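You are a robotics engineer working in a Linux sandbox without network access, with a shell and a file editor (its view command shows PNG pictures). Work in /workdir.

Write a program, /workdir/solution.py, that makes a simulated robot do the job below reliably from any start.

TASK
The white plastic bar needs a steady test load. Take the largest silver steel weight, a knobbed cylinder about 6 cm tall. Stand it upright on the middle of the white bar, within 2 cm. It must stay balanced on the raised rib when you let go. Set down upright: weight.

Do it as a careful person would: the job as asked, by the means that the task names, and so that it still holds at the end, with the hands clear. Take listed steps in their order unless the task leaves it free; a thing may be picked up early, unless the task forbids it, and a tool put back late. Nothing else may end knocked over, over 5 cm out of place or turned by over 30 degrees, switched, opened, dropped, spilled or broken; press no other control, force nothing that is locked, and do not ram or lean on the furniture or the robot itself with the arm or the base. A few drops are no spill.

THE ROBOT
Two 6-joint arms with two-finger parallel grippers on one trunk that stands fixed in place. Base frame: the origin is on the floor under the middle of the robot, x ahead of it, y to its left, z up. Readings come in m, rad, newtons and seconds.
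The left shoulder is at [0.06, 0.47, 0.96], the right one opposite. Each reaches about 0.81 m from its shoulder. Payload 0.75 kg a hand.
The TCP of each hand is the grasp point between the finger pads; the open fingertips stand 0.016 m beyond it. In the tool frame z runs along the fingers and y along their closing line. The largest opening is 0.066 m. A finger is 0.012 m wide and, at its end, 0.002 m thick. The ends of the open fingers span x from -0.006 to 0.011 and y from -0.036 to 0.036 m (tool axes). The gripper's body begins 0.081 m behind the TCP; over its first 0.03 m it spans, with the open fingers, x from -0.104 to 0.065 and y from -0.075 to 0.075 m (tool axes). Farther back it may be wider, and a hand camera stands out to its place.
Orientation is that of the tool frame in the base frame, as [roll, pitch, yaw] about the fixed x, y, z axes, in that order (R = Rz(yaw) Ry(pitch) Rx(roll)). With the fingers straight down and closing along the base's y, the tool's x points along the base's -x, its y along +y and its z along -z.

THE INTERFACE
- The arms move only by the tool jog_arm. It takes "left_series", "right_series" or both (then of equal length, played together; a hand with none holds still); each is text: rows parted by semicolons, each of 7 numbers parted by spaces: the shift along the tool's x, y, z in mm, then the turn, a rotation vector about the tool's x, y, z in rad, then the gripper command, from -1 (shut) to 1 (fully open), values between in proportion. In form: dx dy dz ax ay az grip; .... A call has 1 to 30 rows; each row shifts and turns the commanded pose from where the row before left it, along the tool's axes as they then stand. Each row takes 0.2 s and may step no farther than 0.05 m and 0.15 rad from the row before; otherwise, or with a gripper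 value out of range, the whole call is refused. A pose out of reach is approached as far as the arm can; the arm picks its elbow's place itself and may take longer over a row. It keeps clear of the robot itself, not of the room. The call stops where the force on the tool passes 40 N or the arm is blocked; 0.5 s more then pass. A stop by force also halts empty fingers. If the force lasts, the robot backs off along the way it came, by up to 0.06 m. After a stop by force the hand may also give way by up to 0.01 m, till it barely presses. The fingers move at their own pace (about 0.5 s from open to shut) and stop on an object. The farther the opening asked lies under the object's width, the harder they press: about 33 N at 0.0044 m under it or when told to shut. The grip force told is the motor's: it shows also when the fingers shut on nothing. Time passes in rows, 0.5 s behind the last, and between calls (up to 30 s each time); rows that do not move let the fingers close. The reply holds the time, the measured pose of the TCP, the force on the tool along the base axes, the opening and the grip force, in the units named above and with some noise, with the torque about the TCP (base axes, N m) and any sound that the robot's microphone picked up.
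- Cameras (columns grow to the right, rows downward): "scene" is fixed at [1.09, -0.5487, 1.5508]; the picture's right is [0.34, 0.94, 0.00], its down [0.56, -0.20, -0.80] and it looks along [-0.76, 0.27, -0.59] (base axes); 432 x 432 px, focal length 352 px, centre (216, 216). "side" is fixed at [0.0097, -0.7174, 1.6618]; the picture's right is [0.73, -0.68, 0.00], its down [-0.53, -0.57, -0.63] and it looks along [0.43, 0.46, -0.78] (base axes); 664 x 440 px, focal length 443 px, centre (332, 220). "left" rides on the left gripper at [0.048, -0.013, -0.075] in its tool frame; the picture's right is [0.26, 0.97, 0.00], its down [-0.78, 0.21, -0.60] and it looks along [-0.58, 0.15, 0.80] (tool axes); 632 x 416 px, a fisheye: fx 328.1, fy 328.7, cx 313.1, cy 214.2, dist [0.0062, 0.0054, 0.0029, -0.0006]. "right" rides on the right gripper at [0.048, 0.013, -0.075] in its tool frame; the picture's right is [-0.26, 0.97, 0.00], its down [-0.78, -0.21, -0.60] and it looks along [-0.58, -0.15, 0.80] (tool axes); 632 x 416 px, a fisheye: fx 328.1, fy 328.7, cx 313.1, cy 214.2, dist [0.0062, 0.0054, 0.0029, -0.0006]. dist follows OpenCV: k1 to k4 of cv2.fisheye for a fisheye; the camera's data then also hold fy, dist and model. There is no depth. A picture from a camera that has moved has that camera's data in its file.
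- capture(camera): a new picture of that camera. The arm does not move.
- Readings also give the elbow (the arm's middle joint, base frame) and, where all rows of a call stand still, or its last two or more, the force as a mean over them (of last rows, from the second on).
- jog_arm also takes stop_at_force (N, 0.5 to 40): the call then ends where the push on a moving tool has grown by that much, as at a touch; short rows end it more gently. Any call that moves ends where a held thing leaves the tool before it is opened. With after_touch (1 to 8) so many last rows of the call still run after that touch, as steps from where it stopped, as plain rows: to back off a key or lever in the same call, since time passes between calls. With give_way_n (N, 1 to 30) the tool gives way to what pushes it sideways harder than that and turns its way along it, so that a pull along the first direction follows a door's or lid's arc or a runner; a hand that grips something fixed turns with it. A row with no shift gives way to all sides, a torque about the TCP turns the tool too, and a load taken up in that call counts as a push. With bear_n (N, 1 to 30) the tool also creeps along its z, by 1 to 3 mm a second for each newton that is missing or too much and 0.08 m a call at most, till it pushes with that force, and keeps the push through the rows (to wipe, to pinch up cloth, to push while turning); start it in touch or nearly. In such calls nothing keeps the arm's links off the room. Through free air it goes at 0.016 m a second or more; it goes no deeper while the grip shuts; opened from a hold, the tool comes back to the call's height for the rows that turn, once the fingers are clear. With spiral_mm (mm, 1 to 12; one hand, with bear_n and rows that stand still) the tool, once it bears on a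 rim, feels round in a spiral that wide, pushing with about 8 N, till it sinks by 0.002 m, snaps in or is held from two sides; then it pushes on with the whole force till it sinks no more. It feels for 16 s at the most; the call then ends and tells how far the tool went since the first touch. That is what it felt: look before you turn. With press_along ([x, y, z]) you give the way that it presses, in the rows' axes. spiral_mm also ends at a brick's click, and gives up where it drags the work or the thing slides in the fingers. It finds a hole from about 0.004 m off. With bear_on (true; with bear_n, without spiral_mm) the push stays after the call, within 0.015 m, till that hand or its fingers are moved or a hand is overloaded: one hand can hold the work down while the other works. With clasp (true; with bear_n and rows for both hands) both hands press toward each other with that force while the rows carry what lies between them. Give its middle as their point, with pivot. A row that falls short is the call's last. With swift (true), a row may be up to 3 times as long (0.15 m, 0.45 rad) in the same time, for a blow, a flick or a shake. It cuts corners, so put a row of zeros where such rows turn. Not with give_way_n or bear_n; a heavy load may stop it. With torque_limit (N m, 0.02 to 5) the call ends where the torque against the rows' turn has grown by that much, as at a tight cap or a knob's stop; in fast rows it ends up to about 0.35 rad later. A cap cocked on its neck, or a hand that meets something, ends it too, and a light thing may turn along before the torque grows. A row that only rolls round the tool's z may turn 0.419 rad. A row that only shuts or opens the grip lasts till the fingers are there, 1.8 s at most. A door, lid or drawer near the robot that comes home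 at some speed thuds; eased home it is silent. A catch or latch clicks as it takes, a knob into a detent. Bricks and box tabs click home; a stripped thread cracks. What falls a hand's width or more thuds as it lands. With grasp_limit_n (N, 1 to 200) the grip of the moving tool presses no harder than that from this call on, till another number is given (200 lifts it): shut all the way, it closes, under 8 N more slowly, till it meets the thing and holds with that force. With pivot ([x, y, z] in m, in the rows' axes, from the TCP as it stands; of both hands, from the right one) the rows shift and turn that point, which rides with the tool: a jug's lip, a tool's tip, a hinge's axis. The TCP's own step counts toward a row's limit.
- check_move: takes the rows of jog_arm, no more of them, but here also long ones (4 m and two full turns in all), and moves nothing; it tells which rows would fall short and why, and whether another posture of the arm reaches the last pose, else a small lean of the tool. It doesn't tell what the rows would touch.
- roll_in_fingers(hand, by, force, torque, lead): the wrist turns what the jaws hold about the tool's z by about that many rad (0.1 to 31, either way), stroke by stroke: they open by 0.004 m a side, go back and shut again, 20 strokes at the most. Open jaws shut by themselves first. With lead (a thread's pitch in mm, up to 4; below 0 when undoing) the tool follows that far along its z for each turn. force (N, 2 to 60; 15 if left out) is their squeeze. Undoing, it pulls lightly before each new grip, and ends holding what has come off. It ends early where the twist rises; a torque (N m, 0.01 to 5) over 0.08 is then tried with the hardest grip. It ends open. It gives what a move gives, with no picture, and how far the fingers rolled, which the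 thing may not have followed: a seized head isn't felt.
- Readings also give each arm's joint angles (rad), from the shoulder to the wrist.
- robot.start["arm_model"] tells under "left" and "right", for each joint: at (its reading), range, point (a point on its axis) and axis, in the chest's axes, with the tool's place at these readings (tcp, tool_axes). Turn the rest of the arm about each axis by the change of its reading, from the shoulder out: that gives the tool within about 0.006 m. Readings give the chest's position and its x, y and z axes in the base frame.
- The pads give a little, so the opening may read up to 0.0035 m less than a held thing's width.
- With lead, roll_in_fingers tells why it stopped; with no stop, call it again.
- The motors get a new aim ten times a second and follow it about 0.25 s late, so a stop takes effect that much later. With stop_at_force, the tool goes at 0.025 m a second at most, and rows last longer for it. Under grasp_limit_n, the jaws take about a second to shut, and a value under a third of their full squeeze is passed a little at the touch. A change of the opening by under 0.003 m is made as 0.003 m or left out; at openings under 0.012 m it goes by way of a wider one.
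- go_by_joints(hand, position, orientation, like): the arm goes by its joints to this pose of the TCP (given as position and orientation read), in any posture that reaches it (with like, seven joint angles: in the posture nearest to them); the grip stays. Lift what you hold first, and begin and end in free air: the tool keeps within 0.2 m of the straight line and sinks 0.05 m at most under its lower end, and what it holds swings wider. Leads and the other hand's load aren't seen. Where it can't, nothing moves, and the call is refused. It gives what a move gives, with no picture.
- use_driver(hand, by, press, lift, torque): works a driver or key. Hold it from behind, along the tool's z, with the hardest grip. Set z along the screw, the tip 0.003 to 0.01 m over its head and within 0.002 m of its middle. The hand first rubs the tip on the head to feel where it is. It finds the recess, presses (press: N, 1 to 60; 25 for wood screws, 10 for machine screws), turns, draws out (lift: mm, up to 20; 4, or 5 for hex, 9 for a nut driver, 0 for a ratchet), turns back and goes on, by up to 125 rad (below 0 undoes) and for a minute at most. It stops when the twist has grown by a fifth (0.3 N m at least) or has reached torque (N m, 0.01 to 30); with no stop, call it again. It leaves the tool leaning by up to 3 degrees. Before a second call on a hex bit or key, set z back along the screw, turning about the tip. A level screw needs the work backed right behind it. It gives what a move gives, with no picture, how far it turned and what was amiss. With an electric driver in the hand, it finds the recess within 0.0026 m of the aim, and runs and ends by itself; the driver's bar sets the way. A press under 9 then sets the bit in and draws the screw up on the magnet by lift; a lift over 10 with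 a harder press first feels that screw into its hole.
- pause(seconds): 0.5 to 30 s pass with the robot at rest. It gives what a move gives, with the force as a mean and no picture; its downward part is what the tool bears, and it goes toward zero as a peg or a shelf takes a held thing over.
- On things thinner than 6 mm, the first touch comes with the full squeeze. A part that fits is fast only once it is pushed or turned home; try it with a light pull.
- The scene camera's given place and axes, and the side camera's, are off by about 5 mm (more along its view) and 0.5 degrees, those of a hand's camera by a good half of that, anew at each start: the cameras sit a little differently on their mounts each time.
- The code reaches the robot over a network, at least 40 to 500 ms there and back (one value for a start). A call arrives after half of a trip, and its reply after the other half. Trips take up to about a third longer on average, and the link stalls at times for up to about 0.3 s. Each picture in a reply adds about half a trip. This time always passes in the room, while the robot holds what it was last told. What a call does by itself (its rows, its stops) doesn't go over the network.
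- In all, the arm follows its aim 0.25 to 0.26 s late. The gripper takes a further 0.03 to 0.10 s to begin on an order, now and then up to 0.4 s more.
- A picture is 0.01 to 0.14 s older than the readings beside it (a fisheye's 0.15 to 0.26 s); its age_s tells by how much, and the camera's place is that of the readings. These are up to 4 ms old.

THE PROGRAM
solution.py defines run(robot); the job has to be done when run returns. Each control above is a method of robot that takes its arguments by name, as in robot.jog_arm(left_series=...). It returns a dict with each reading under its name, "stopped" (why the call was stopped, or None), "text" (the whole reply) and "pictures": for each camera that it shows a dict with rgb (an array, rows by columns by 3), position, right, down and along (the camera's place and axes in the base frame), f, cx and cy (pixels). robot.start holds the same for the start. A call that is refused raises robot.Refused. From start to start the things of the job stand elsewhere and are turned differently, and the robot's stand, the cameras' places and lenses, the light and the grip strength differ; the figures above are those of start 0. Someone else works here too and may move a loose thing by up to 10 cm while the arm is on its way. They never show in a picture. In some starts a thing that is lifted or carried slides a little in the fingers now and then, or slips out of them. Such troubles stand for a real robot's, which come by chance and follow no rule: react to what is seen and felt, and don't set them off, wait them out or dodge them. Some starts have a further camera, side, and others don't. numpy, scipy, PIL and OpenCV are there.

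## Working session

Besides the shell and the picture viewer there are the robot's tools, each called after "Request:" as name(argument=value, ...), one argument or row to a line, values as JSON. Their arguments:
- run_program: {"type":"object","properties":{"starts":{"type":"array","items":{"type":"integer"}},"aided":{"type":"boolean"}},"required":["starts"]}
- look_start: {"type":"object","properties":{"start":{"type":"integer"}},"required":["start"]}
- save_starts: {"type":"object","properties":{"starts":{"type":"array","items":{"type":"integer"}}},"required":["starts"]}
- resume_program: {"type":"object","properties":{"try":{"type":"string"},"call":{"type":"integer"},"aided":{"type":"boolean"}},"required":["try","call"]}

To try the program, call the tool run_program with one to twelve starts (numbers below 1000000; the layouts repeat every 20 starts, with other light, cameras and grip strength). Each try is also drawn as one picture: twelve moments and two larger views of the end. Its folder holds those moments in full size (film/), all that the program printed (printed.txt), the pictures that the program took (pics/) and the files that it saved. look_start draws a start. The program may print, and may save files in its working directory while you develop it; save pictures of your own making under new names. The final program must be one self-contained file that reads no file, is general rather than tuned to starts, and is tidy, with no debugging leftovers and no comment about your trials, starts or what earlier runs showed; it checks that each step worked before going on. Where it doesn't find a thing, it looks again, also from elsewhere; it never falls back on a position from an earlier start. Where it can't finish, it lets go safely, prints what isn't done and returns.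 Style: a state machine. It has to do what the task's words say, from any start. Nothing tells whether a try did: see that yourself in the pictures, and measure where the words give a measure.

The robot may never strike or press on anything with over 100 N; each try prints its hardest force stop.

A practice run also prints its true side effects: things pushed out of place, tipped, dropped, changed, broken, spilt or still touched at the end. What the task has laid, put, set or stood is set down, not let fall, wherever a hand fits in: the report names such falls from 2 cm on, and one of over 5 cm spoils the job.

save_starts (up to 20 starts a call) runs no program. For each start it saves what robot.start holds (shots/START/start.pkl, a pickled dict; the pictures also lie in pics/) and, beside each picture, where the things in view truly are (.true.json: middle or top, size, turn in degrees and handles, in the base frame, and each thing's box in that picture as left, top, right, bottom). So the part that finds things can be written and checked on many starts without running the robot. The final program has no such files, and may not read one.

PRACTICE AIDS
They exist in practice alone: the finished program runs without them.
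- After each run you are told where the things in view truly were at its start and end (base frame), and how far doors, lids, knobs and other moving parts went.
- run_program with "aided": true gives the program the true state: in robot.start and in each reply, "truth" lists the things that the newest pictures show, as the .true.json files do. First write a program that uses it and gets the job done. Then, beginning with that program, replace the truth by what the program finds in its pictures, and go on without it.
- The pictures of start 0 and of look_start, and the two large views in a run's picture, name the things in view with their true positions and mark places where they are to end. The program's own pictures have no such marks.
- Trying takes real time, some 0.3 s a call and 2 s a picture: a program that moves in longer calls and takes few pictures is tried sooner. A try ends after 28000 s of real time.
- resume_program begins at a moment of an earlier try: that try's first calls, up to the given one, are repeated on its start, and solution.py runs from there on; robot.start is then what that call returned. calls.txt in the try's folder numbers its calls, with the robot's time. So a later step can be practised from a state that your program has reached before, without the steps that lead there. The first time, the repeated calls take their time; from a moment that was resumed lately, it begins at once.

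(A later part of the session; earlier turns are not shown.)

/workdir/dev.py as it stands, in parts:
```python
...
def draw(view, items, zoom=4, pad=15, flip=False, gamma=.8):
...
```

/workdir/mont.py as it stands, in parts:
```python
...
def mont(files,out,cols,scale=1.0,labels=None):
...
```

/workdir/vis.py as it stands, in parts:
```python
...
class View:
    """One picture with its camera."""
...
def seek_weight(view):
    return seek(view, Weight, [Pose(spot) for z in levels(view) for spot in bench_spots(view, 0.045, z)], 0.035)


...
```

```bash
cd /workdir && ls && cat vis.py
```

```text
a.py
b.py
c1.py
c2.py
c3.py
c4.py
c5.py
cal.pkl
d1.py
dev.py
mont.py
pics
runs
shots
show.sh
solution.py
start0
v
vis.py
import cv2
import numpy as np
from scipy.spatial.transform import Rotation

UP = np.array([0.0, 0.0, 1.0])
BENCH_Z = 0.80                              # height of the bench top; the fits allow for some centimetres
WORK_AREA = ((0.20, 0.85), (-0.75, 0.75))   # x and y range in which things are sought


# ---------------------------------------------------------------- geometry

def unit(v):
    return v / np.maximum(np.linalg.norm(v, axis=-1, keepdims=True), 1e-12)


def turn(rotvec):
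    return Rotation.from_rotvec(rotvec).as_matrix()


def rotvec_of(matrix):
    return Rotation.from_matrix(matrix).as_rotvec()


def angle_between(a, b):
    return float(np.arccos(np.clip(unit(a) @ unit(b), -1, 1)))


def swing(a, b):
    """The smallest rotation that takes direction a to direction b."""
    return turn(unit(np.cross(a, b)) * angle_between(a, b))


def ring(radius, z, count, phase=0.0):
    """Points on a level circle, and the circle's direction at each."""
    t = phase + np.arange(count) * 2 * np.pi / max(count, 1)
    return np.c_[radius * np.cos(t), radius * np.sin(t), np.full(count, z)], np.c_[-np.sin(t), np.cos(t), 0 * t]


def slab(start, way, low, high):
    """Where rays enter and leave the range from low to high."""
    way = np.where(np.abs(way) < 1e-9, 1e-9, way)
    a, b = (low - start) / way, (high - start) / way
    return np.minimum(a, b), np.maximum(a, b)


class Pose:
    """A frame: its origin p and its axes, the columns of R."""

    def __init__(self, p, R=None):
        self.p = np.array(p, float)
        self.R = np.eye(3) if R is None else np.array(R, float)

    @property
    def axis(self):
        return self.R[:, 2]

    def out(self, points):
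        return points @ self.R.T + self.p

    def into(self, points):
        return (points - self.p) @ self.R

    def __matmul__(self, other):
        return Pose(self.out(other.p), self.R @ other.R)

    def inverse(self):
        return Pose(-self.p @ self.R, self.R.T)

    def shifted(self, by):
        return Pose(self.p + by, self.R)

    def turned(self, matrix, about):
        return Pose(about + matrix @ (self.p - about), matrix @ self.R)


# ---------------------------------------------------------------- the two things
# Each has its origin in the middle of its underside and z upward.

class Weight:
    """The large knobbed cylinder."""

    RADIUS, HEIGHT = 0.019, 0.062
    SIZE, CONTRAST, MIDDLE = 0.038, 2.5, np.array([0.0, 0.0, 0.03])
    RIMS = ((0.019, 0.0005), (0.019, 0.047), (0.018, 0.048), (0.01025, 0.048),
            (0.0161, 0.0559), (0.0167, 0.0593))                                      # radius, height
    WALLS = ((0.019, 0.0005, 0.047), (0.01025, 0.048, 0.0559), (0.0163, 0.0559, 0.0593))  # radius, from, to
    SOLIDS = WALLS + ((0.018, 0.0, 0.048), (0.0117, 0.0593, 0.0607))
    TOP = np.vstack([ring(radius, HEIGHT, 8)[0] for radius in (0.005, 0.011)])
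    AROUND = np.vstack([ring(radius, 0.0, 20)[0] for radius in (0.028, 0.038)])
    BRIGHTER = 1.5

    @classmethod
    def hides(cls, points, eye, margin):
        way = eye - points
        a = (way[:, :2] ** 2).sum(1) + 1e-12
        b = (points[:, :2] * way[:, :2]).sum(1)
        hidden = np.zeros(len(points), bool)
        for radius, low, high in cls.SOLIDS:
            half = np.sqrt(np.maximum(b * b - a * ((points[:, :2] ** 2).sum(1) - (radius + margin) ** 2), 0))
            near, far = slab(points[:, 2], way[:, 2], low - margin, high + margin)
            hidden |= np.maximum(np.maximum(near, (-b - half) / a), 0) < np.minimum(far, (-b + half) / a)
        return hidden

    @classmethod
    def edges(cls, eye, spacing):
        facing = np.arctan2(eye[1], eye[0])
        parts = [ring(radius, z, int(2 * np.pi * radius / spacing), facing) for radius, z in cls.RIMS]
        for radius, low, high in cls.WALLS:
            limb = np.arccos(min(1.0, radius / max(np.hypot(eye[0], eye[1]), 1e-6)))
            z = np.arange(low + spacing / 2, high, spacing)[:, None]
            for t in (facing - limb, facing + limb):
                parts.append((ring(radius, 0.0, 1, t)[0] + z * UP, np.tile(UP, (len(z), 1))))
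        return np.vstack([p for p, _ in parts]), np.vstack([w for _, w in parts])

    @classmethod
    def colour_match(cls, view, pose, others):
        """Near 1 where the surface is plain grey, as steel that mirrors a grey room is."""
        skin = np.vstack([ring(cls.RADIUS, z, 16)[0] for z in (0.008, 0.018, 0.028, 0.038)] + [cls.TOP])
        colours = view.colours(cls, pose, skin, others)
        if len(colours) < 8:
            return 0.0
        tint = np.ptp(colours / view.cast, axis=1) / (colours.mean(1) + 25)
        return float(np.clip(1.6 - 4.0 * tint.mean(), 0, 1))


class Bar:
    """The white bar: a plate on four black screws, with a rib along x."""

    HEIGHT, RIB_HALF_WIDTH = 0.037, 0.006
    SIZE, CONTRAST, MIDDLE = 0.068, 8.0, np.array([0.0, 0.0, 0.02])
    SOLIDS = np.array([[[-0.0595, -0.03375, 0.0092], [0.0595, 0.03375, 0.0187]],
                       [[-0.0508, -RIB_HALF_WIDTH, 0.0187], [0.0508, RIB_HALF_WIDTH, HEIGHT]]])
    SCREWS = np.array([[i * 0.0543, j * 0.0285, 0.0187] for i in (-1, 1) for j in (-1, 1)])
    TOP = np.array([[x, y, z] for x in np.linspace(-0.046, 0.046, 9) for y, z in (
        (-0.029, 0.019), (-0.018, 0.019), (0.0, 0.037), (0.018, 0.019), (0.029, 0.019))])
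    AROUND = ring(1.0, 0.0, 32)[0] * [0.092, 0.066, 0.0]
    BRIGHTER = 2.4

    @classmethod
    def hides(cls, points, eye, margin):
        hidden = np.zeros(len(points), bool)
        for low, high in cls.SOLIDS:
            near, far = slab(points, eye - points, low - margin, high + margin)
            hidden |= np.maximum(near.max(1), 0) < far.min(1)
        return hidden

    @classmethod
    def edges(cls, eye, spacing):
        head, around = ring(0.002, 0.0, int(np.clip(0.025 / spacing, 2, 10)))
        parts = [(screw + head, around) for screw in cls.SCREWS]
        for low, high in cls.SOLIDS:
            for axis in range(3):
                count = max(1, int((high[axis] - low[axis]) / spacing))
                along = low[axis] + (np.arange(count) + 0.5) / count * (high[axis] - low[axis])
                for one, other in ((low, low), (low, high), (high, low), (high, high)):
                    line = np.empty((count, 3))
                    line[:, axis], line[:, axis - 1], line[:, axis - 2] = along, one[axis - 1], other[axis - 2]
                    parts.append((line, np.tile(np.eye(3)[axis], (count, 1))))
        return np.vstack([p for p, _ in parts]), np.vstack([w for _, w in parts])

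    @classmethod
    def colour_match(cls, view, pose, others):
        """Near 1 where the upper faces are white all over."""
        colours = view.colours(cls, pose, cls.TOP, others)
        if len(colours) < 5:
            return 0.0
        light = (colours / view.cast).min(1)
        return float(np.mean(light > max(0.55 * np.percentile(light, 90), 100)))


# ---------------------------------------------------------------- pictures

class View:
    """One picture with its camera."""

    PAD = 120

    def __init__(self, picture):
        self.rgb = picture["rgb"].astype(np.float32)
        axes = np.c_[picture["right"], picture["down"], picture["along"]]
        self.camera = Pose(picture["position"], Rotation.from_matrix(axes).as_matrix())
        self.focal = np.array([picture["f"], picture.get("fy", picture["f"])])
        self.centre = np.array([picture["cx"], picture["cy"]]) - 0.5
        self.dist = list(picture["dist"]) if picture.get("model") == "fisheye" else None
        self.grey = cv2.GaussianBlur(self.rgb.mean(2), (0, 0), 0.6)
        usual = np.median(self.rgb[::4, ::4].reshape(-1, 3), axis=0) + 1
        self.cast = usual / usual.mean()
        self.free = np.zeros(self.grey.shape, np.uint8)
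        self.free[3:-3, 3:-3] = 1
        self.fields = {}

    def mask_fingers(self, tool, opening):
        """Leaves out the pixels that the hand's own fingers cover."""
        for side in (-1, 1):
            tip, root = ([[x, side * (opening / 2 + y), z] for x in xs for y in (0.0005, thick)]
                         for xs, thick, z in (((-0.005, 0.007), 0.003, 0.016), ((-0.025, 0.02), 0.035, -0.05)))
            sections = [np.array(tip) * (1 - t) + np.array(root) * t for t in np.linspace(0, 1, 6)]
            for pair in zip(sections, sections[1:]):
                pixels = np.round(self.project(tool.out(np.vstack(pair)))).astype(np.int32)
                cv2.fillConvexPoly(self.free, cv2.convexHull(pixels), 0)

    def project(self, points):
        q = self.camera.into(points)
        if self.dist is None:
            return q[..., :2] / np.maximum(q[..., 2:], 1e-3) * self.focal + self.centre
        off = np.maximum(np.hypot(q[..., 0], q[..., 1]), 1e-9)
        angle = np.minimum(np.arctan2(off, q[..., 2]), 1.6)
        bent = angle * np.polyval(self.dist[::-1] + [1.0], angle * angle)
        return q[..., :2] * (bent / off)[..., None] * self.focal + self.centre

    def rays(self, pixels):
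        xy = (pixels - self.centre) / self.focal
        if self.dist is None:
            return unit(np.c_[xy, np.ones(len(xy))]) @ self.camera.R.T
        angle = bent = np.maximum(np.linalg.norm(xy, axis=1), 1e-9)
        for _ in range(5):
            angle = bent / np.polyval(self.dist[::-1] + [1.0], angle * angle)
        return np.c_[xy * (np.sin(angle) / bent)[:, None], np.cos(angle)] @ self.camera.R.T

    def pixel_size(self, point):
        return max(np.linalg.norm(point - self.camera.p), 0.05) / self.focal[0]

    @staticmethod
    def sample(image, pixels, mode=cv2.INTER_LINEAR):
        shape = pixels.shape[:-1] + image.shape[2:]
        if not pixels.size:
            return np.zeros(shape, image.dtype)
        return cv2.remap(image, pixels.reshape(len(pixels), -1, 2).astype(np.float32), None, mode).reshape(shape)

    def sees(self, pixels):
        return self.sample(self.free, pixels, cv2.INTER_NEAREST) > 0

    def unhidden(self, model, pose, points, others):
        shown = ~model.hides(points, pose.into(self.camera.p), -0.0003)
        for other, place in others:
            shown &= ~other.hides(place.into(pose.out(points)), place.into(self.camera.p), 0.001)
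        return shown

    def colours(self, model, pose, points, others):
        pixels = self.project(pose.out(points[self.unhidden(model, pose, points, others)]))
        return self.sample(self.rgb, pixels[self.sees(pixels)])

    def outline(self, model, pose, spacing=4.0, others=()):
        """The model's visible edge points, their pixels, and the direction across the edge at each."""
        points, ways = model.edges(pose.into(self.camera.p), spacing * self.pixel_size(pose.p))
        shown = self.unhidden(model, pose, points, others)
        points, ways = pose.out(points[shown]), ways[shown] @ pose.R.T
        pixels = self.project(points)
        along = self.project(points + 1e-4 * ways) - pixels
        return points, pixels, unit(along[:, ::-1] * [-1, 1])

    def field(self, shrink, contrast):
        """The edge directions of the shrunk picture as doubled angles, so that their sign doesn't count."""
        if (shrink, contrast) not in self.fields:
            grey = cv2.GaussianBlur(self.grey, (0, 0), 0.5 * shrink)[::shrink, ::shrink]
            gx, gy = (cv2.Sobel(grey, cv2.CV_32F, *order, scale=1 / 8) for order in ((1, 0), (0, 1)))
            gain = self.free[::shrink, ::shrink] / (gx * gx + gy * gy + contrast ** 2)
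            both = np.dstack([(gx * gx - gy * gy) * gain, 2 * gx * gy * gain])
            self.fields[shrink, contrast] = np.pad(both, ((self.PAD,) * 2, (self.PAD,) * 2, (0, 0)))
        return self.fields[shrink, contrast]

    def nearest_edges(self, pixels, normals, reach):
        """For each outline pixel: how far off the likeliest edge lies, and how clear it is (0 to 1)."""
        steps = np.arange(-np.ceil(2 * reach) - 2, np.ceil(2 * reach) + 2.1, 0.5)
        across = pixels[:, None] + steps[:, None] * normals[:, None]
        along = (normals[:, ::-1] * [-1, 1])[:, None]
        profile = sum(self.sample(self.grey, across + k * along) for k in (-1.5, 0.0, 1.5)) / 3
        slope = np.abs(profile[:, 2:] - profile[:, :-2])
        before, here, after = slope[:, :-2], slope[:, 1:-1], slope[:, 2:]
        offset = steps[2:-2] + 0.25 * (after - before) / np.maximum(2 * here - before - after, 1e-3)
        clearness = here ** 2 / (here ** 2 + 9.0) * ((here >= before) & (here > after))
        merit = clearness * here ** 0.3 * np.exp(-0.5 * (offset / reach) ** 2)
        best = np.arange(len(pixels)), merit.argmax(1)
        return np.clip(offset[best], -3 * reach, 3 * reach), clearness[best]


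# ---------------------------------------------------------------- finding things in a picture

class Match:
    """A pose of a model, how well the picture bears it out (0 to 1), and the share of it that is in view."""

    def __init__(self, pose, score=0.0, seen=0.0):
        self.pose, self.score, self.seen = pose, score, seen


def best_of(matches, fallback=None):
    return max(matches, key=lambda m: m.score, default=Match(fallback))


def fit(view, model, pose, anchor, slack, others=()):
    """Pulls the model's outline onto the picture's edges. The pose is tied to anchor by slack (m, rad)."""
    stiffness = np.repeat(np.array(slack, float) ** -2, 3)
    for reach in (4, 3, 2, 2, 1.5, 1, 1):
        points, pixels, normals = view.outline(model, pose, others=others)
        seen = view.sees(pixels)
        if seen.sum() < 12:
            return Match(pose)
        points, pixels, normals = points[seen], pixels[seen], normals[seen]
        offset, clearness = view.nearest_edges(pixels, normals, reach)
        middle = pose.out(model.MIDDLE)
        motions = np.array([np.broadcast_to(a, points.shape) for a in np.eye(3)]
                           + [np.cross(a, points - middle) for a in np.eye(3)])
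        jacobian = ((view.project(points + 1e-5 * motions) - pixels) * normals).sum(2).T / 1e-5
        strayed = np.r_[middle - anchor.out(model.MIDDLE), rotvec_of(pose.R @ anchor.R.T)]
        step = np.zeros(6)
        for _ in range(4):
            trust = clearness / (1 + ((offset - jacobian @ step) / (0.6 * reach)) ** 2) ** 2
            step = np.linalg.solve(jacobian.T @ (jacobian * trust[:, None]) + np.diag(stiffness),
                                   jacobian.T @ (trust * offset) - stiffness * strayed)
        pose = pose.turned(turn(step[3:]), middle).shifted(step[:3])
    on_edges = np.sum(clearness * np.exp(-0.5 * ((offset - jacobian @ step) / 0.7) ** 2)) / (len(offset) + 6)
    return Match(pose, float(on_edges) * model.colour_match(view, pose, others), float(seen.mean()))


def slide(view, model, pose, reach, others=(), peaks=2):
    """Slides the model's outline over the picture by up to reach (m) and gives the best places."""
    pixel = view.pixel_size(pose.p)
    shrink = int(np.clip(round(model.SIZE / pixel / 35), 1, 6))
    span = int(np.clip(reach / pixel / shrink, 2, view.PAD // 2 - 1))
    _, pixels, normals = view.outline(model, pose, 2.5 * shrink, others)
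    field = view.field(shrink, model.CONTRAST)
    cells = np.round(pixels / shrink).astype(int) + view.PAD - span
    inside = ((cells >= 0) & (cells + 2 * span < field.shape[1::-1])).all(1)
    seen = view.sees(pixels)
    if seen.sum() < 8:
        return []
    cells, (nx, ny) = cells[inside], normals[inside].T
    windows = np.lib.stride_tricks.sliding_window_view(field, (2 * span + 1, 2 * span + 1), (0, 1))
    score = np.einsum("nk,nkij->ij", np.c_[nx * nx - ny * ny, 2 * nx * ny].astype(np.float32),
                      windows[cells[:, 1], cells[:, 0]]) / len(pixels)
    rows, columns = np.nonzero(score >= cv2.dilate(score, np.ones((3, 3))))
    middle = pixels[seen].mean(0)
    found = []
    for k in np.argsort(-score[rows, columns])[:peaks]:
        before, after = view.rays(np.array([middle, middle + shrink * (np.array([columns[k], rows[k]]) - span)]))
        moved = pose.turned(swing(before, after), view.camera.p)
        found.append(Match(Pose(moved.p, pose.R), float(score[rows[k], columns[k]])))
    return found


def distinct(matches, apart, count):
    """The best matches that lie some way apart from each other."""
    kept = []
    for match in sorted(matches, key=lambda m: -m.score):
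        if all(np.linalg.norm(match.pose.p - k.pose.p) + 0.05 * np.linalg.norm(match.pose.R - k.pose.R) > apart
               for k in kept):
            kept.append(match)
            if len(kept) == count:
                break
    return kept


def track(view, model, guess, reach, lean, others=()):
    """Finds a thing that is known to about reach (m) and lean (rad)."""
    middle = guess.out(model.MIDDLE)
    sight, depth = unit(middle - view.camera.p), np.linalg.norm(middle - view.camera.p)
    slack = (reach, lean)
    leans = [np.zeros(3)] + ([s * lean * a for a in np.eye(3) for s in (-1, 1)] if lean > 0.03 else [])
    depths = np.linspace(-reach, reach, 2 * int(np.ceil(reach / (0.04 * depth))) + 1)
    rough = [m for d in depths for r in leans
             for m in slide(view, model, guess.turned(turn(r), middle).shifted(d * sight), reach, others)]
    rough = [m for r in distinct(rough, 0.002, 8) for m in slide(view, model, r.pose, 0.0, others, 1)]
    best = best_of(fit(view, model, pose, guess, slack, others) for pose in [guess] + [m.pose for m in rough])
    dice = np.random.default_rng(0)
    for _ in range(8):
        shaken = best.pose.turned(turn(dice.normal(0, min(lean, 0.03), 3)), best.pose.out(model.MIDDLE))
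        shaken = shaken.shifted(dice.normal(0, 3 * view.pixel_size(middle), 3))
        best = best_of([best, fit(view, model, shaken, guess, slack, others)])
    return best


def bench_spots(view, step, z):
    """Points of a grid over the bench that the picture shows from above."""
    (x0, x1), (y0, y1) = WORK_AREA
    spots = np.array([[x, y, z] for x in np.arange(x0, x1, step) for y in np.arange(y0, y1, step)])
    pixels = view.project(spots + 0.03 * UP)
    height, width = view.grey.shape
    shown = ((pixels > 0) & (pixels < [width, height])).all(1)
    return spots[shown & (unit(view.camera.p - spots)[:, 2] > 0.2)]


def onto_level(view, model, pose, z):
    """The pose moved along the line of sight until its origin lies at height z."""
    sight = pose.out(model.MIDDLE) - view.camera.p
    return pose.shifted(sight * (z - pose.p[2]) / min(sight[2], -1e-3))


def bench_grey(view):
    """The brightness of the bare bench in this picture."""
    pixels = view.project(bench_spots(view, 0.02, BENCH_Z))
    greys = view.sample(view.grey, pixels[view.sees(pixels)])
    return float(np.median(greys if len(greys) else view.grey))


def stands_out(view, model, pose, bench):
    """Near 1 for a thing that has bare bench around it and a top that is brighter than the bench."""
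    around, top = (view.colours(model, pose, points, ()).mean(1) for points in (model.AROUND, model.TOP))
    if len(around) < 6 or len(top) < 3:
        return 0.0
    bare = np.mean((np.abs(around - np.median(around)) < 0.3 * bench) & (around < 1.9 * bench))
    brighter = np.percentile(top, 70) / max(np.median(around), 10)
    view.dbg=(bare,brighter,np.median(around)/bench)
    return float(np.clip(0.3 + bare, 0, 1) * np.clip(brighter / model.BRIGHTER, 0, 1))


def seek(view, model, seeds, reach, count=10):
    """Tries the model near each seed pose and gives the fitted matches, best first."""
    on_hand = view.dist is not None
    bench = bench_grey(view)
    rough = []
    for seed in seeds:
        for match in slide(view, model, seed, reach):
            match.pose = onto_level(view, model, match.pose, seed.p[2])
            if np.linalg.norm(match.pose.p - seed.p) < 1.5 * reach:
                match.score *= stands_out(view, model, match.pose, bench)
                rough.append(match)
    slack = (0.015, 0.07) if on_hand else (0.005, 0.015)
    fits = [fit(view, model, m.pose, m.pose, slack) for m in distinct(rough, 0.012, 2 * count)]
    if on_hand:
        fits = [track(view, model, m.pose, 0.012, 0.06) for m in distinct(fits, 0.03, 3)]
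    for match in fits:
        match.score *= stands_out(view, model, match.pose, bench)
    return distinct([m for m in fits if m.seen > 0.5], 0.03, count)


def levels(view):
    """Heights at which the bench may seem to lie: a hand's camera is less sure of its pose."""
    return [BENCH_Z] if view.dist is None else [BENCH_Z - 0.018, BENCH_Z, BENCH_Z + 0.018]


def seek_weight(view):
    return seek(view, Weight, [Pose(spot) for z in levels(view) for spot in bench_spots(view, 0.045, z)], 0.035)


def seek_bar(view):
    """Tries the bar, turned every way, on each white patch of about its size."""
    light = cv2.GaussianBlur((view.rgb / view.cast).min(2), (0, 0), 1.0)
    patches = []
    for level in (110, 150, 190):
        _, _, stats, middles = cv2.connectedComponentsWithStats((light > level).astype(np.uint8))
        for area, ray in zip(stats[1:, cv2.CC_STAT_AREA], view.rays(middles[1:])):
            if ray[2] < -0.2:
                spot = view.camera.p + ray * (BENCH_Z + 0.02 - view.camera.p[2]) / ray[2]
                size = area * view.pixel_size(spot) ** 2 / (0.008 * -ray[2] + 0.002)
                within = all(low < c < high for c, (low, high) in zip(spot, WORK_AREA))
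                if within and 0.3 < size < 2.0 and all(np.linalg.norm(spot - p) > 0.015 for p in patches):
                    patches.append(spot)
    seeds = [onto_level(view, Bar, Pose(spot - Bar.MIDDLE, turn(yaw * UP)), z)
             for spot in patches for z in levels(view) for yaw in np.arange(18) * np.pi / 18]
    return seek(view, Bar, seeds, 0.025)
```

```bash
cd /workdir && cat solution.py && cat d1.py dev.py mont.py
```

```text
import numpy as np, pickle
from scipy.spatial.transform import Rotation as Rot
LOG=[];TXT=[]
def out(*a): TXT.append(' '.join(map(str,a)))
def orient(az,tilt,roll=0):
    z=np.array([np.sin(tilt)*np.cos(az),np.sin(tilt)*np.sin(az),-np.cos(tilt)]); y=np.array([-np.sin(az),np.cos(az),0])
    return np.c_[np.cross(y,z),y,z]@Rot.from_rotvec([0,0,roll]).as_matrix()
class Arm:
    def __init__(s,robot,h):
        s.r=robot;s.h=h;s.last=robot.start;s.p,s.R=s.meas();s.g=1;s.bias=np.zeros(3)
        s.sh=np.array([.06,.47 if h=='left' else -.47,.96])
    def meas(s):
        return np.array(s.last[s.h+'_position']),Rot.from_euler('xyz',s.last[s.h+'_orientation']).as_matrix()
    def move(s,p,tilt,tag,step=.025,g=None,hold=1,az=None,**kw):
        R=orient(s.az(p) if az is None else az,tilt)
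        if g is not None: s.g=g
        rv=Rot.from_matrix(s.R.T@R).as_rotvec(); d=p-s.p
        n=int(max(1,np.ceil(np.linalg.norm(d)/step),np.ceil(np.linalg.norm(rv)/.1)))
        rows=[];Rc=s.R
        for i in range(n):
            rows.append(' '.join('%.5f'%v for v in [*(Rc.T@d/n*1000),*(rv/n),s.g]));Rc=Rc@Rot.from_rotvec(rv/n).as_matrix()
        rows+=['0 0 0 0 0 0 %.3f'%s.g]*hold
        s.last=s.r.jog_arm(**{s.h+'_series':';'.join(rows)},**kw)
        s.p,s.R=p.copy(),R
        pm,Rm=s.meas();F=orient(s.az(p),0)*[-1,1,-1]
        s.cmd=(p.copy(),tilt)
        out('%-8s'%tag,'dcmd',(d@F*1000).round(1),'err',((pm-p)@F*1000).round(1),'rot',np.degrees(Rot.from_matrix(Rm@R.T).as_rotvec()@F).round(1),'w',s.last[s.h+'_grip_width'],s.last[s.h+'_grip_force'],s.last['stopped'] or '',s.last['clock'])
    def az(s,p): return np.arctan2(p[1]-s.sh[1],p[0]-s.sh[0])
    def need(s,p):
        for t in np.radians(np.arange(30,75)):
            if np.linalg.norm(p-.2*orient(s.az(p),t)[:,2]-s.sh)<.588: return t
        return 9
def run(robot):
    try: go(robot)
    finally: pickle.dump(LOG,open('log.pkl','wb'));open('out.txt','w').write('\n'.join(TXT))
def go(robot):
    S={}
    def upd(tr):
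        for t in tr:
            if t['name']=='500 g test weight': S['w']=np.array(t['centre']);S['t']=t['tilt']
            if t['name']=='white bar': S['b']=np.array(t['centre'])
    upd(robot.start['truth']);w,b=S['w'],S['b']
    arms=[Arm(robot,'right'),Arm(robot,'left')]
    need=lambda a:max(a.need(w),a.need(b+[0,0,.08]))
    a,o=sorted(arms,key=need);tl=need(a);print(a.h,np.degrees(tl))
    def cap(c,tag):
        r=robot.capture(camera=c);upd(r['truth']);LOG.append((tag,c,r['pictures'][c],r['truth'],{k:v for k,v in (o if c==o.h else a).last.items() if k not in('pictures','truth')},a.h))
        if c==a.h: out('     truth w',S['w'],S['t'],'w-b',((S['w']-S['b'])*1000-[0,0,50]).round(),'w-tcp',((S['w']-a.meas()[0])*1000).round(1))
    sg=1 if o.h=='left' else -1
    o.move(np.array([.36,sg*.47,1.08]),0,'park',step=.04)
    u=orient(a.az(w),np.pi/2)[:,2]
    a.move(np.array([*(w-u*.17)[:2],1.0]),.3,'survey');cap(a.h,'survey')
    steps=[(.10,.07),(.04,.055),(.04,.055),(.022,.03),(.01,.012),(0,0),(0,0)]
    k=0;bias=np.zeros(3)
    while k<len(steps):
        w=S['w'];u=orient(a.az(w),np.pi/2)[:,2];tl=min(need(a),1.2)
        g=np.array([w[0],w[1],.835])-u*steps[k][0]+[0,0,steps[k][1]]
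        a.move(g+bias,tl,'pre%d'%k,step=.02);cap(a.h,'pre%d'%k)
        bias+=.8*(g-a.meas()[0])
        if np.linalg.norm(S['w']-w)>.01:
            print('moved at',k,w,S['w'],S['t'],a.meas()[0]);k=1
            a.move(a.p+[0,0,max(0,.9-a.p[2])],tl,'up')
            if S['t']>20: return
        else: k+=1
    a.move(a.p,tl,'shut',g=-1,hold=3);cap(a.h,'shut')
    a.move(a.p+[0,0,.085],tl,'lift',step=.01);cap(a.h,'lift')
    if a.last[a.h+'_grip_width']<.03: print('lost');return
    t=S['b']+[0,0,.05+.03]
    a.move(a.p+(t-S['w'])*[.6,.6,0],tl,'mid',step=.015);cap(a.h,'mid')
    if a.last[a.h+'_grip_width']<.03: print('lost');return
    a.move(a.p+(S['b']-S['w'])*[1,1,0],tl,'over',step=.015);cap(a.h,'over')
    for k in range(14):
        if a.last[a.h+'_grip_width']<.03: print('lost');return
        e=S['b']+[0,0,.05]-S['w']
        if e[2]>-.0005 or S['t']>20: break
        d=e*[.8,.8,0]; d[2]=-min(.012,max(.003,-e[2]*.4))
        a.move(a.p+d,tl,'down%d'%k);cap(a.h,'down%d'%k)
    a.move(a.p-[0,0,.004],tl,'set');cap(a.h,'set');cap('scene','set');cap('side','set')
    a.move(a.p,tl,'loose',g=.043/.033-1,hold=3);cap(a.h,'loose')
    a.move(a.p,tl,'open',g=1,hold=3);cap(a.h,'open')
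    u=orient(a.az(a.p),np.pi/2)[:,2]
    a.move(a.p-u*.07+[0,0,.05],tl,'back',step=.01);cap(a.h,'back')
from vis import *; from dev import *
import sys,time
from multiprocessing import Pool
cv2.setNumThreads(1)
def one(a):
    s,c=a
    st=pickle.load(open(f'shots/{s}/start.pkl','rb')); p=st['pictures'][c]
    th=json.load(open(f'shots/{s}/pics/000_{c}.true.json'))['things']; w,b=truth(th,Pose,turn)
    box={t['name']:'box' in t for t in th}
    v=View(p); t0=time.time()
    if c in('left','right'): v.mask_fingers(Pose(st[c+'_position'],Rotation.from_euler('xyz',st[c+'_orientation']).as_matrix()),st[c+'_grip_width'])
    out=[s,c]
    for f,tr,n in((seek_weight,w,'500 g test weight'),(seek_bar,b,'white bar')):
        M=f(v); d=[np.linalg.norm(m.pose.p-tr.p) for m in M]
        good=[(m.score,x) for m,x in zip(M,d) if x<.045]; bad=[(m.score,m.pose.p.round(2)) for m,x in zip(M,d) if x>=.045]
        g=[m for m,x in zip(M,d) if x<.045]; v.dbg=None
        if g: stands_out(v,Weight if tr is w else Bar,g[0].pose,bench_grey(v))
        out.append((box[n],good[0] if good else (0,0),bad[0] if bad else (0,None),v.dbg))
    return out+[time.time()-t0]
if __name__=='__main__':
    cams=sys.argv[3].split(',')
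    R=Pool(2).map(one,[(s,c) for s in range(int(sys.argv[1]),int(sys.argv[2])) for c in cams])
    for c in cams:
        Q=[r for r in R if r[1]==c]; print(c,'time',round(np.mean([r[4] for r in Q]),1))
        for k,n in((2,'weight'),(3,'bar')):
            print('  ',n,'true low:',sorted([(round(r[k][1][0],2),r[0]) for r in Q if r[k][0]])[:9],'med',np.median([r[k][1][0] for r in Q if r[k][0]]).round(2),'maxerr',round(max(r[k][1][1] for r in Q),3))
            print('  ',n,'false high:',[(round(r[k][2][0],2),r[0],r[k][2][1].tolist()) for r in sorted(Q,key=lambda r:-r[k][2][0])[:4] if r[k][2][1] is not None])
            print('     dbg',np.percentile([r[k][3] for r in Q if r[k][3]],[0,5,50,100],axis=0).T.round(2).tolist())
import pickle, json, numpy as np, cv2
from mont import mont
def draw(view, items, zoom=4, pad=15, flip=False, gamma=.8):
    px=[]
    for m,p,o in items:
        _,q,_=view.outline(m,p,others=o); px.append(q[view.sees(q)])
    px=np.vstack(px)
    H,W=view.grey.shape
    x0,y0=np.maximum(px.min(0)-pad,0).astype(int); x1,y1=np.minimum(px.max(0)+pad,[W,H]).astype(int)
    im=(255*(view.rgb[y0:y1,x0:x1,::-1]/255)**gamma).astype(np.uint8)
    if zoom>20: zoom=zoom/max(x1-x0,y1-y0)
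    im=cv2.resize(im,None,fx=zoom,fy=zoom,interpolation=cv2.INTER_CUBIC)
    for q in px:
        cv2.circle(im,tuple(np.round(((q-[x0,y0]+.5)*zoom-.5)*16).astype(int)),16,(0,0,255),-1,cv2.LINE_AA,4)
    return im[::-1,::-1].copy() if flip else im
def truth(things,Pose,turn):
    T={t['name']:t for t in things}; out=[]
    for n,h in(('500 g test weight',.031),('white bar',.018)):
        t=T.get(n)
        out.append(None if t is None else Pose(np.array(t['centre'])-[0,0,h],turn([0,0,np.radians(t['yaw'])])))
    return out
import cv2, numpy as np, sys
def mont(files,out,cols,scale=1.0,labels=None):
    ims=[cv2.imread(f) if isinstance(f,str) else f for f in files]
    ims=[cv2.resize(i,None,fx=scale,fy=scale,interpolation=cv2.INTER_AREA if scale<1 else cv2.INTER_CUBIC) for i in ims]
    h=max(i.shape[0] for i in ims); w=max(i.shape[1] for i in ims)
    rows=(len(ims)+cols-1)//cols
    M=np.zeros((h*rows,w*cols,3),np.uint8)
    for k,i in enumerate(ims):
        M[k//cols*h:k//cols*h+i.shape[0],k%cols*w:k%cols*w+i.shape[1]]=i
        cv2.putText(M,str(labels[k] if labels else k),(k%cols*w+4,k//cols*h+16),0,0.55,(0,255,255),1)
    cv2.imwrite(out,M)
```

```bash
cd /workdir && export OMP_NUM_THREADS=1 && sed -i 's/TOP = np.vstack(\[ring(radius, HEIGHT, 8)/TOP = np.vstack([ring(radius, 0.062, 8)/' vis.py && time python3 d1.py 0 40 scene,side,right
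```

```text
scene time 1.0
   weight true low: [(0.45, 13), (0.53, 28), (0.55, 11), (0.56, 0), (0.57, 2), (0.62, 6), (0.64, 20), (0.64, 21), (0.64, 26)] med 0.67 maxerr 0.019
   weight false high: [(0.52, 10, [0.54, -0.26, 0.8]), (0.49, 0, [0.78, -0.12, 0.8]), (0.49, 18, [0.51, -0.32, 0.8]), (0.48, 6, [0.53, 0.3, 0.8])]
     dbg [[0.62, 0.67, 0.73, 0.87], [2.05, 2.12, 2.85, 4.15], [0.74, 0.86, 1.01, 1.11]]
   bar true low: [(0.62, 0), (0.67, 13), (0.69, 27), (0.7, 11), (0.74, 2), (0.74, 28), (0.75, 37), (0.76, 21), (0.77, 7)] med 0.82 maxerr 0.02
   bar false high: [(0.5, 1, [0.56, -0.31, 0.8]), (0.49, 35, [0.55, -0.26, 0.8]), (0.43, 0, [0.75, -0.59, 0.8]), (0.41, 16, [0.55, -0.38, 0.8])]
     dbg [[0.86, 0.95, 1.0, 1.0], [2.8, 3.09, 3.53, 4.37], [0.86, 0.88, 0.98, 1.07]]
side time 1.2
   weight true low: [(0.53, 0), (0.53, 25), (0.61, 3), (0.61, 28), (0.61, 29), (0.63, 35), (0.64, 30), (0.65, 2), (0.65, 13)] med 0.68 maxerr 0.011
   weight false high: [(0.48, 23, [0.64, -0.25, 0.8]), (0.47, 39, [0.47, 0.14, 0.8]), (0.46, 11, [0.76, -0.7, 0.8]), (0.46, 5, [0.62, -0.3, 0.8])]
     dbg [[0.64, 0.66, 0.73, 0.91], [1.93, 1.97, 2.97, 3.88], [0.9, 0.96, 1.03, 1.16]]
   bar true low: [(0.7, 0), (0.71, 12), (0.75, 38), (0.76, 25), (0.77, 2), (0.77, 3), (0.77, 13), (0.77, 15), (0.77, 16)] med 0.82 maxerr 0.011
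   bar false high: [(0.58, 30, [0.55, 0.74, 0.8]), (0.52, 11, [0.74, -0.54, 0.8]), (0.51, 0, [0.73, -0.61, 0.8]), (0.49, 34, [0.65, 0.64, 0.8])]
     dbg [[0.84, 0.93, 1.0, 1.0], [2.83, 3.22, 3.65, 4.1], [0.89, 0.93, 1.0, 1.14]]
right time 3.8
   weight true low: [(0, 11), (0, 34), (0.46, 22), (0.46, 24), (0.47, 36), (0.48, 32), (0.49, 19), (0.49, 20), (0.5, 21)] med 0.58 maxerr 0.039
   weight false high: [(0.47, 0, [0.74, -0.75, 0.79]), (0.47, 23, [0.72, -0.4, 0.82]), (0.45, 28, [0.83, 0.01, 0.78]), (0.45, 19, [0.84, -0.42, 0.78])]
     dbg [[0.72, 0.75, 0.87, 0.97], [1.83, 1.99, 2.19, 2.74], [0.82, 0.92, 1.02, 1.17]]
   bar true low: [(0, 1), (0, 2), (0, 9), (0, 10), (0, 12), (0, 14), (0, 15), (0, 17), (0, 19)] med 0.0 maxerr 0.035
   bar false high: [(0.63, 11, [0.77, -0.54, 0.8]), (0.54, 13, [0.71, -0.56, 0.83]), (0.52, 0, [0.73, -0.6, 0.78]), (0.41, 17, [0.59, -0.31, 0.82])]
     dbg [[0.81, 0.82, 0.94, 1.0], [3.35, 3.4, 3.86, 4.04], [0.86, 0.89, 0.96, 1.06]]
real	2m3.710s
user	4m0.062s
sys	0m0.345s
```

View /workdir/start0/pics/000_scene.png

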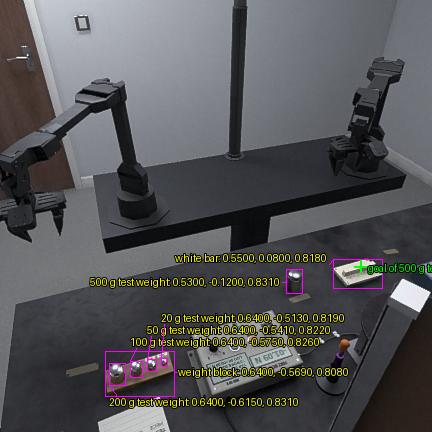

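```bash
cd /workdir && export OMP_NUM_THREADS=1 && cat > d2.py <<'E'
from vis import *; from dev import *
ims=[];lab=[]
for s,c in[(13,'scene'),(28,'scene'),(11,'scene'),(0,'scene'),(2,'scene'),(10,'scene'),(0,'side'),(25,'side')]:
    st=pickle.load(open(f'shots/{s}/start.pkl','rb')); p=st['pictures'][c]
    v=View(p); M=seek_weight(v)
    for m in M[:2]:
        ims.append(draw(v,[(Weight,m.pose,())],zoom=240,pad=14)); lab.append('%d %s %.2f'%(s,c,m.score))
mont(ims,'v/d2.png',6,1,lab)
E
python3 d2.py
```

```text
(no output)
```

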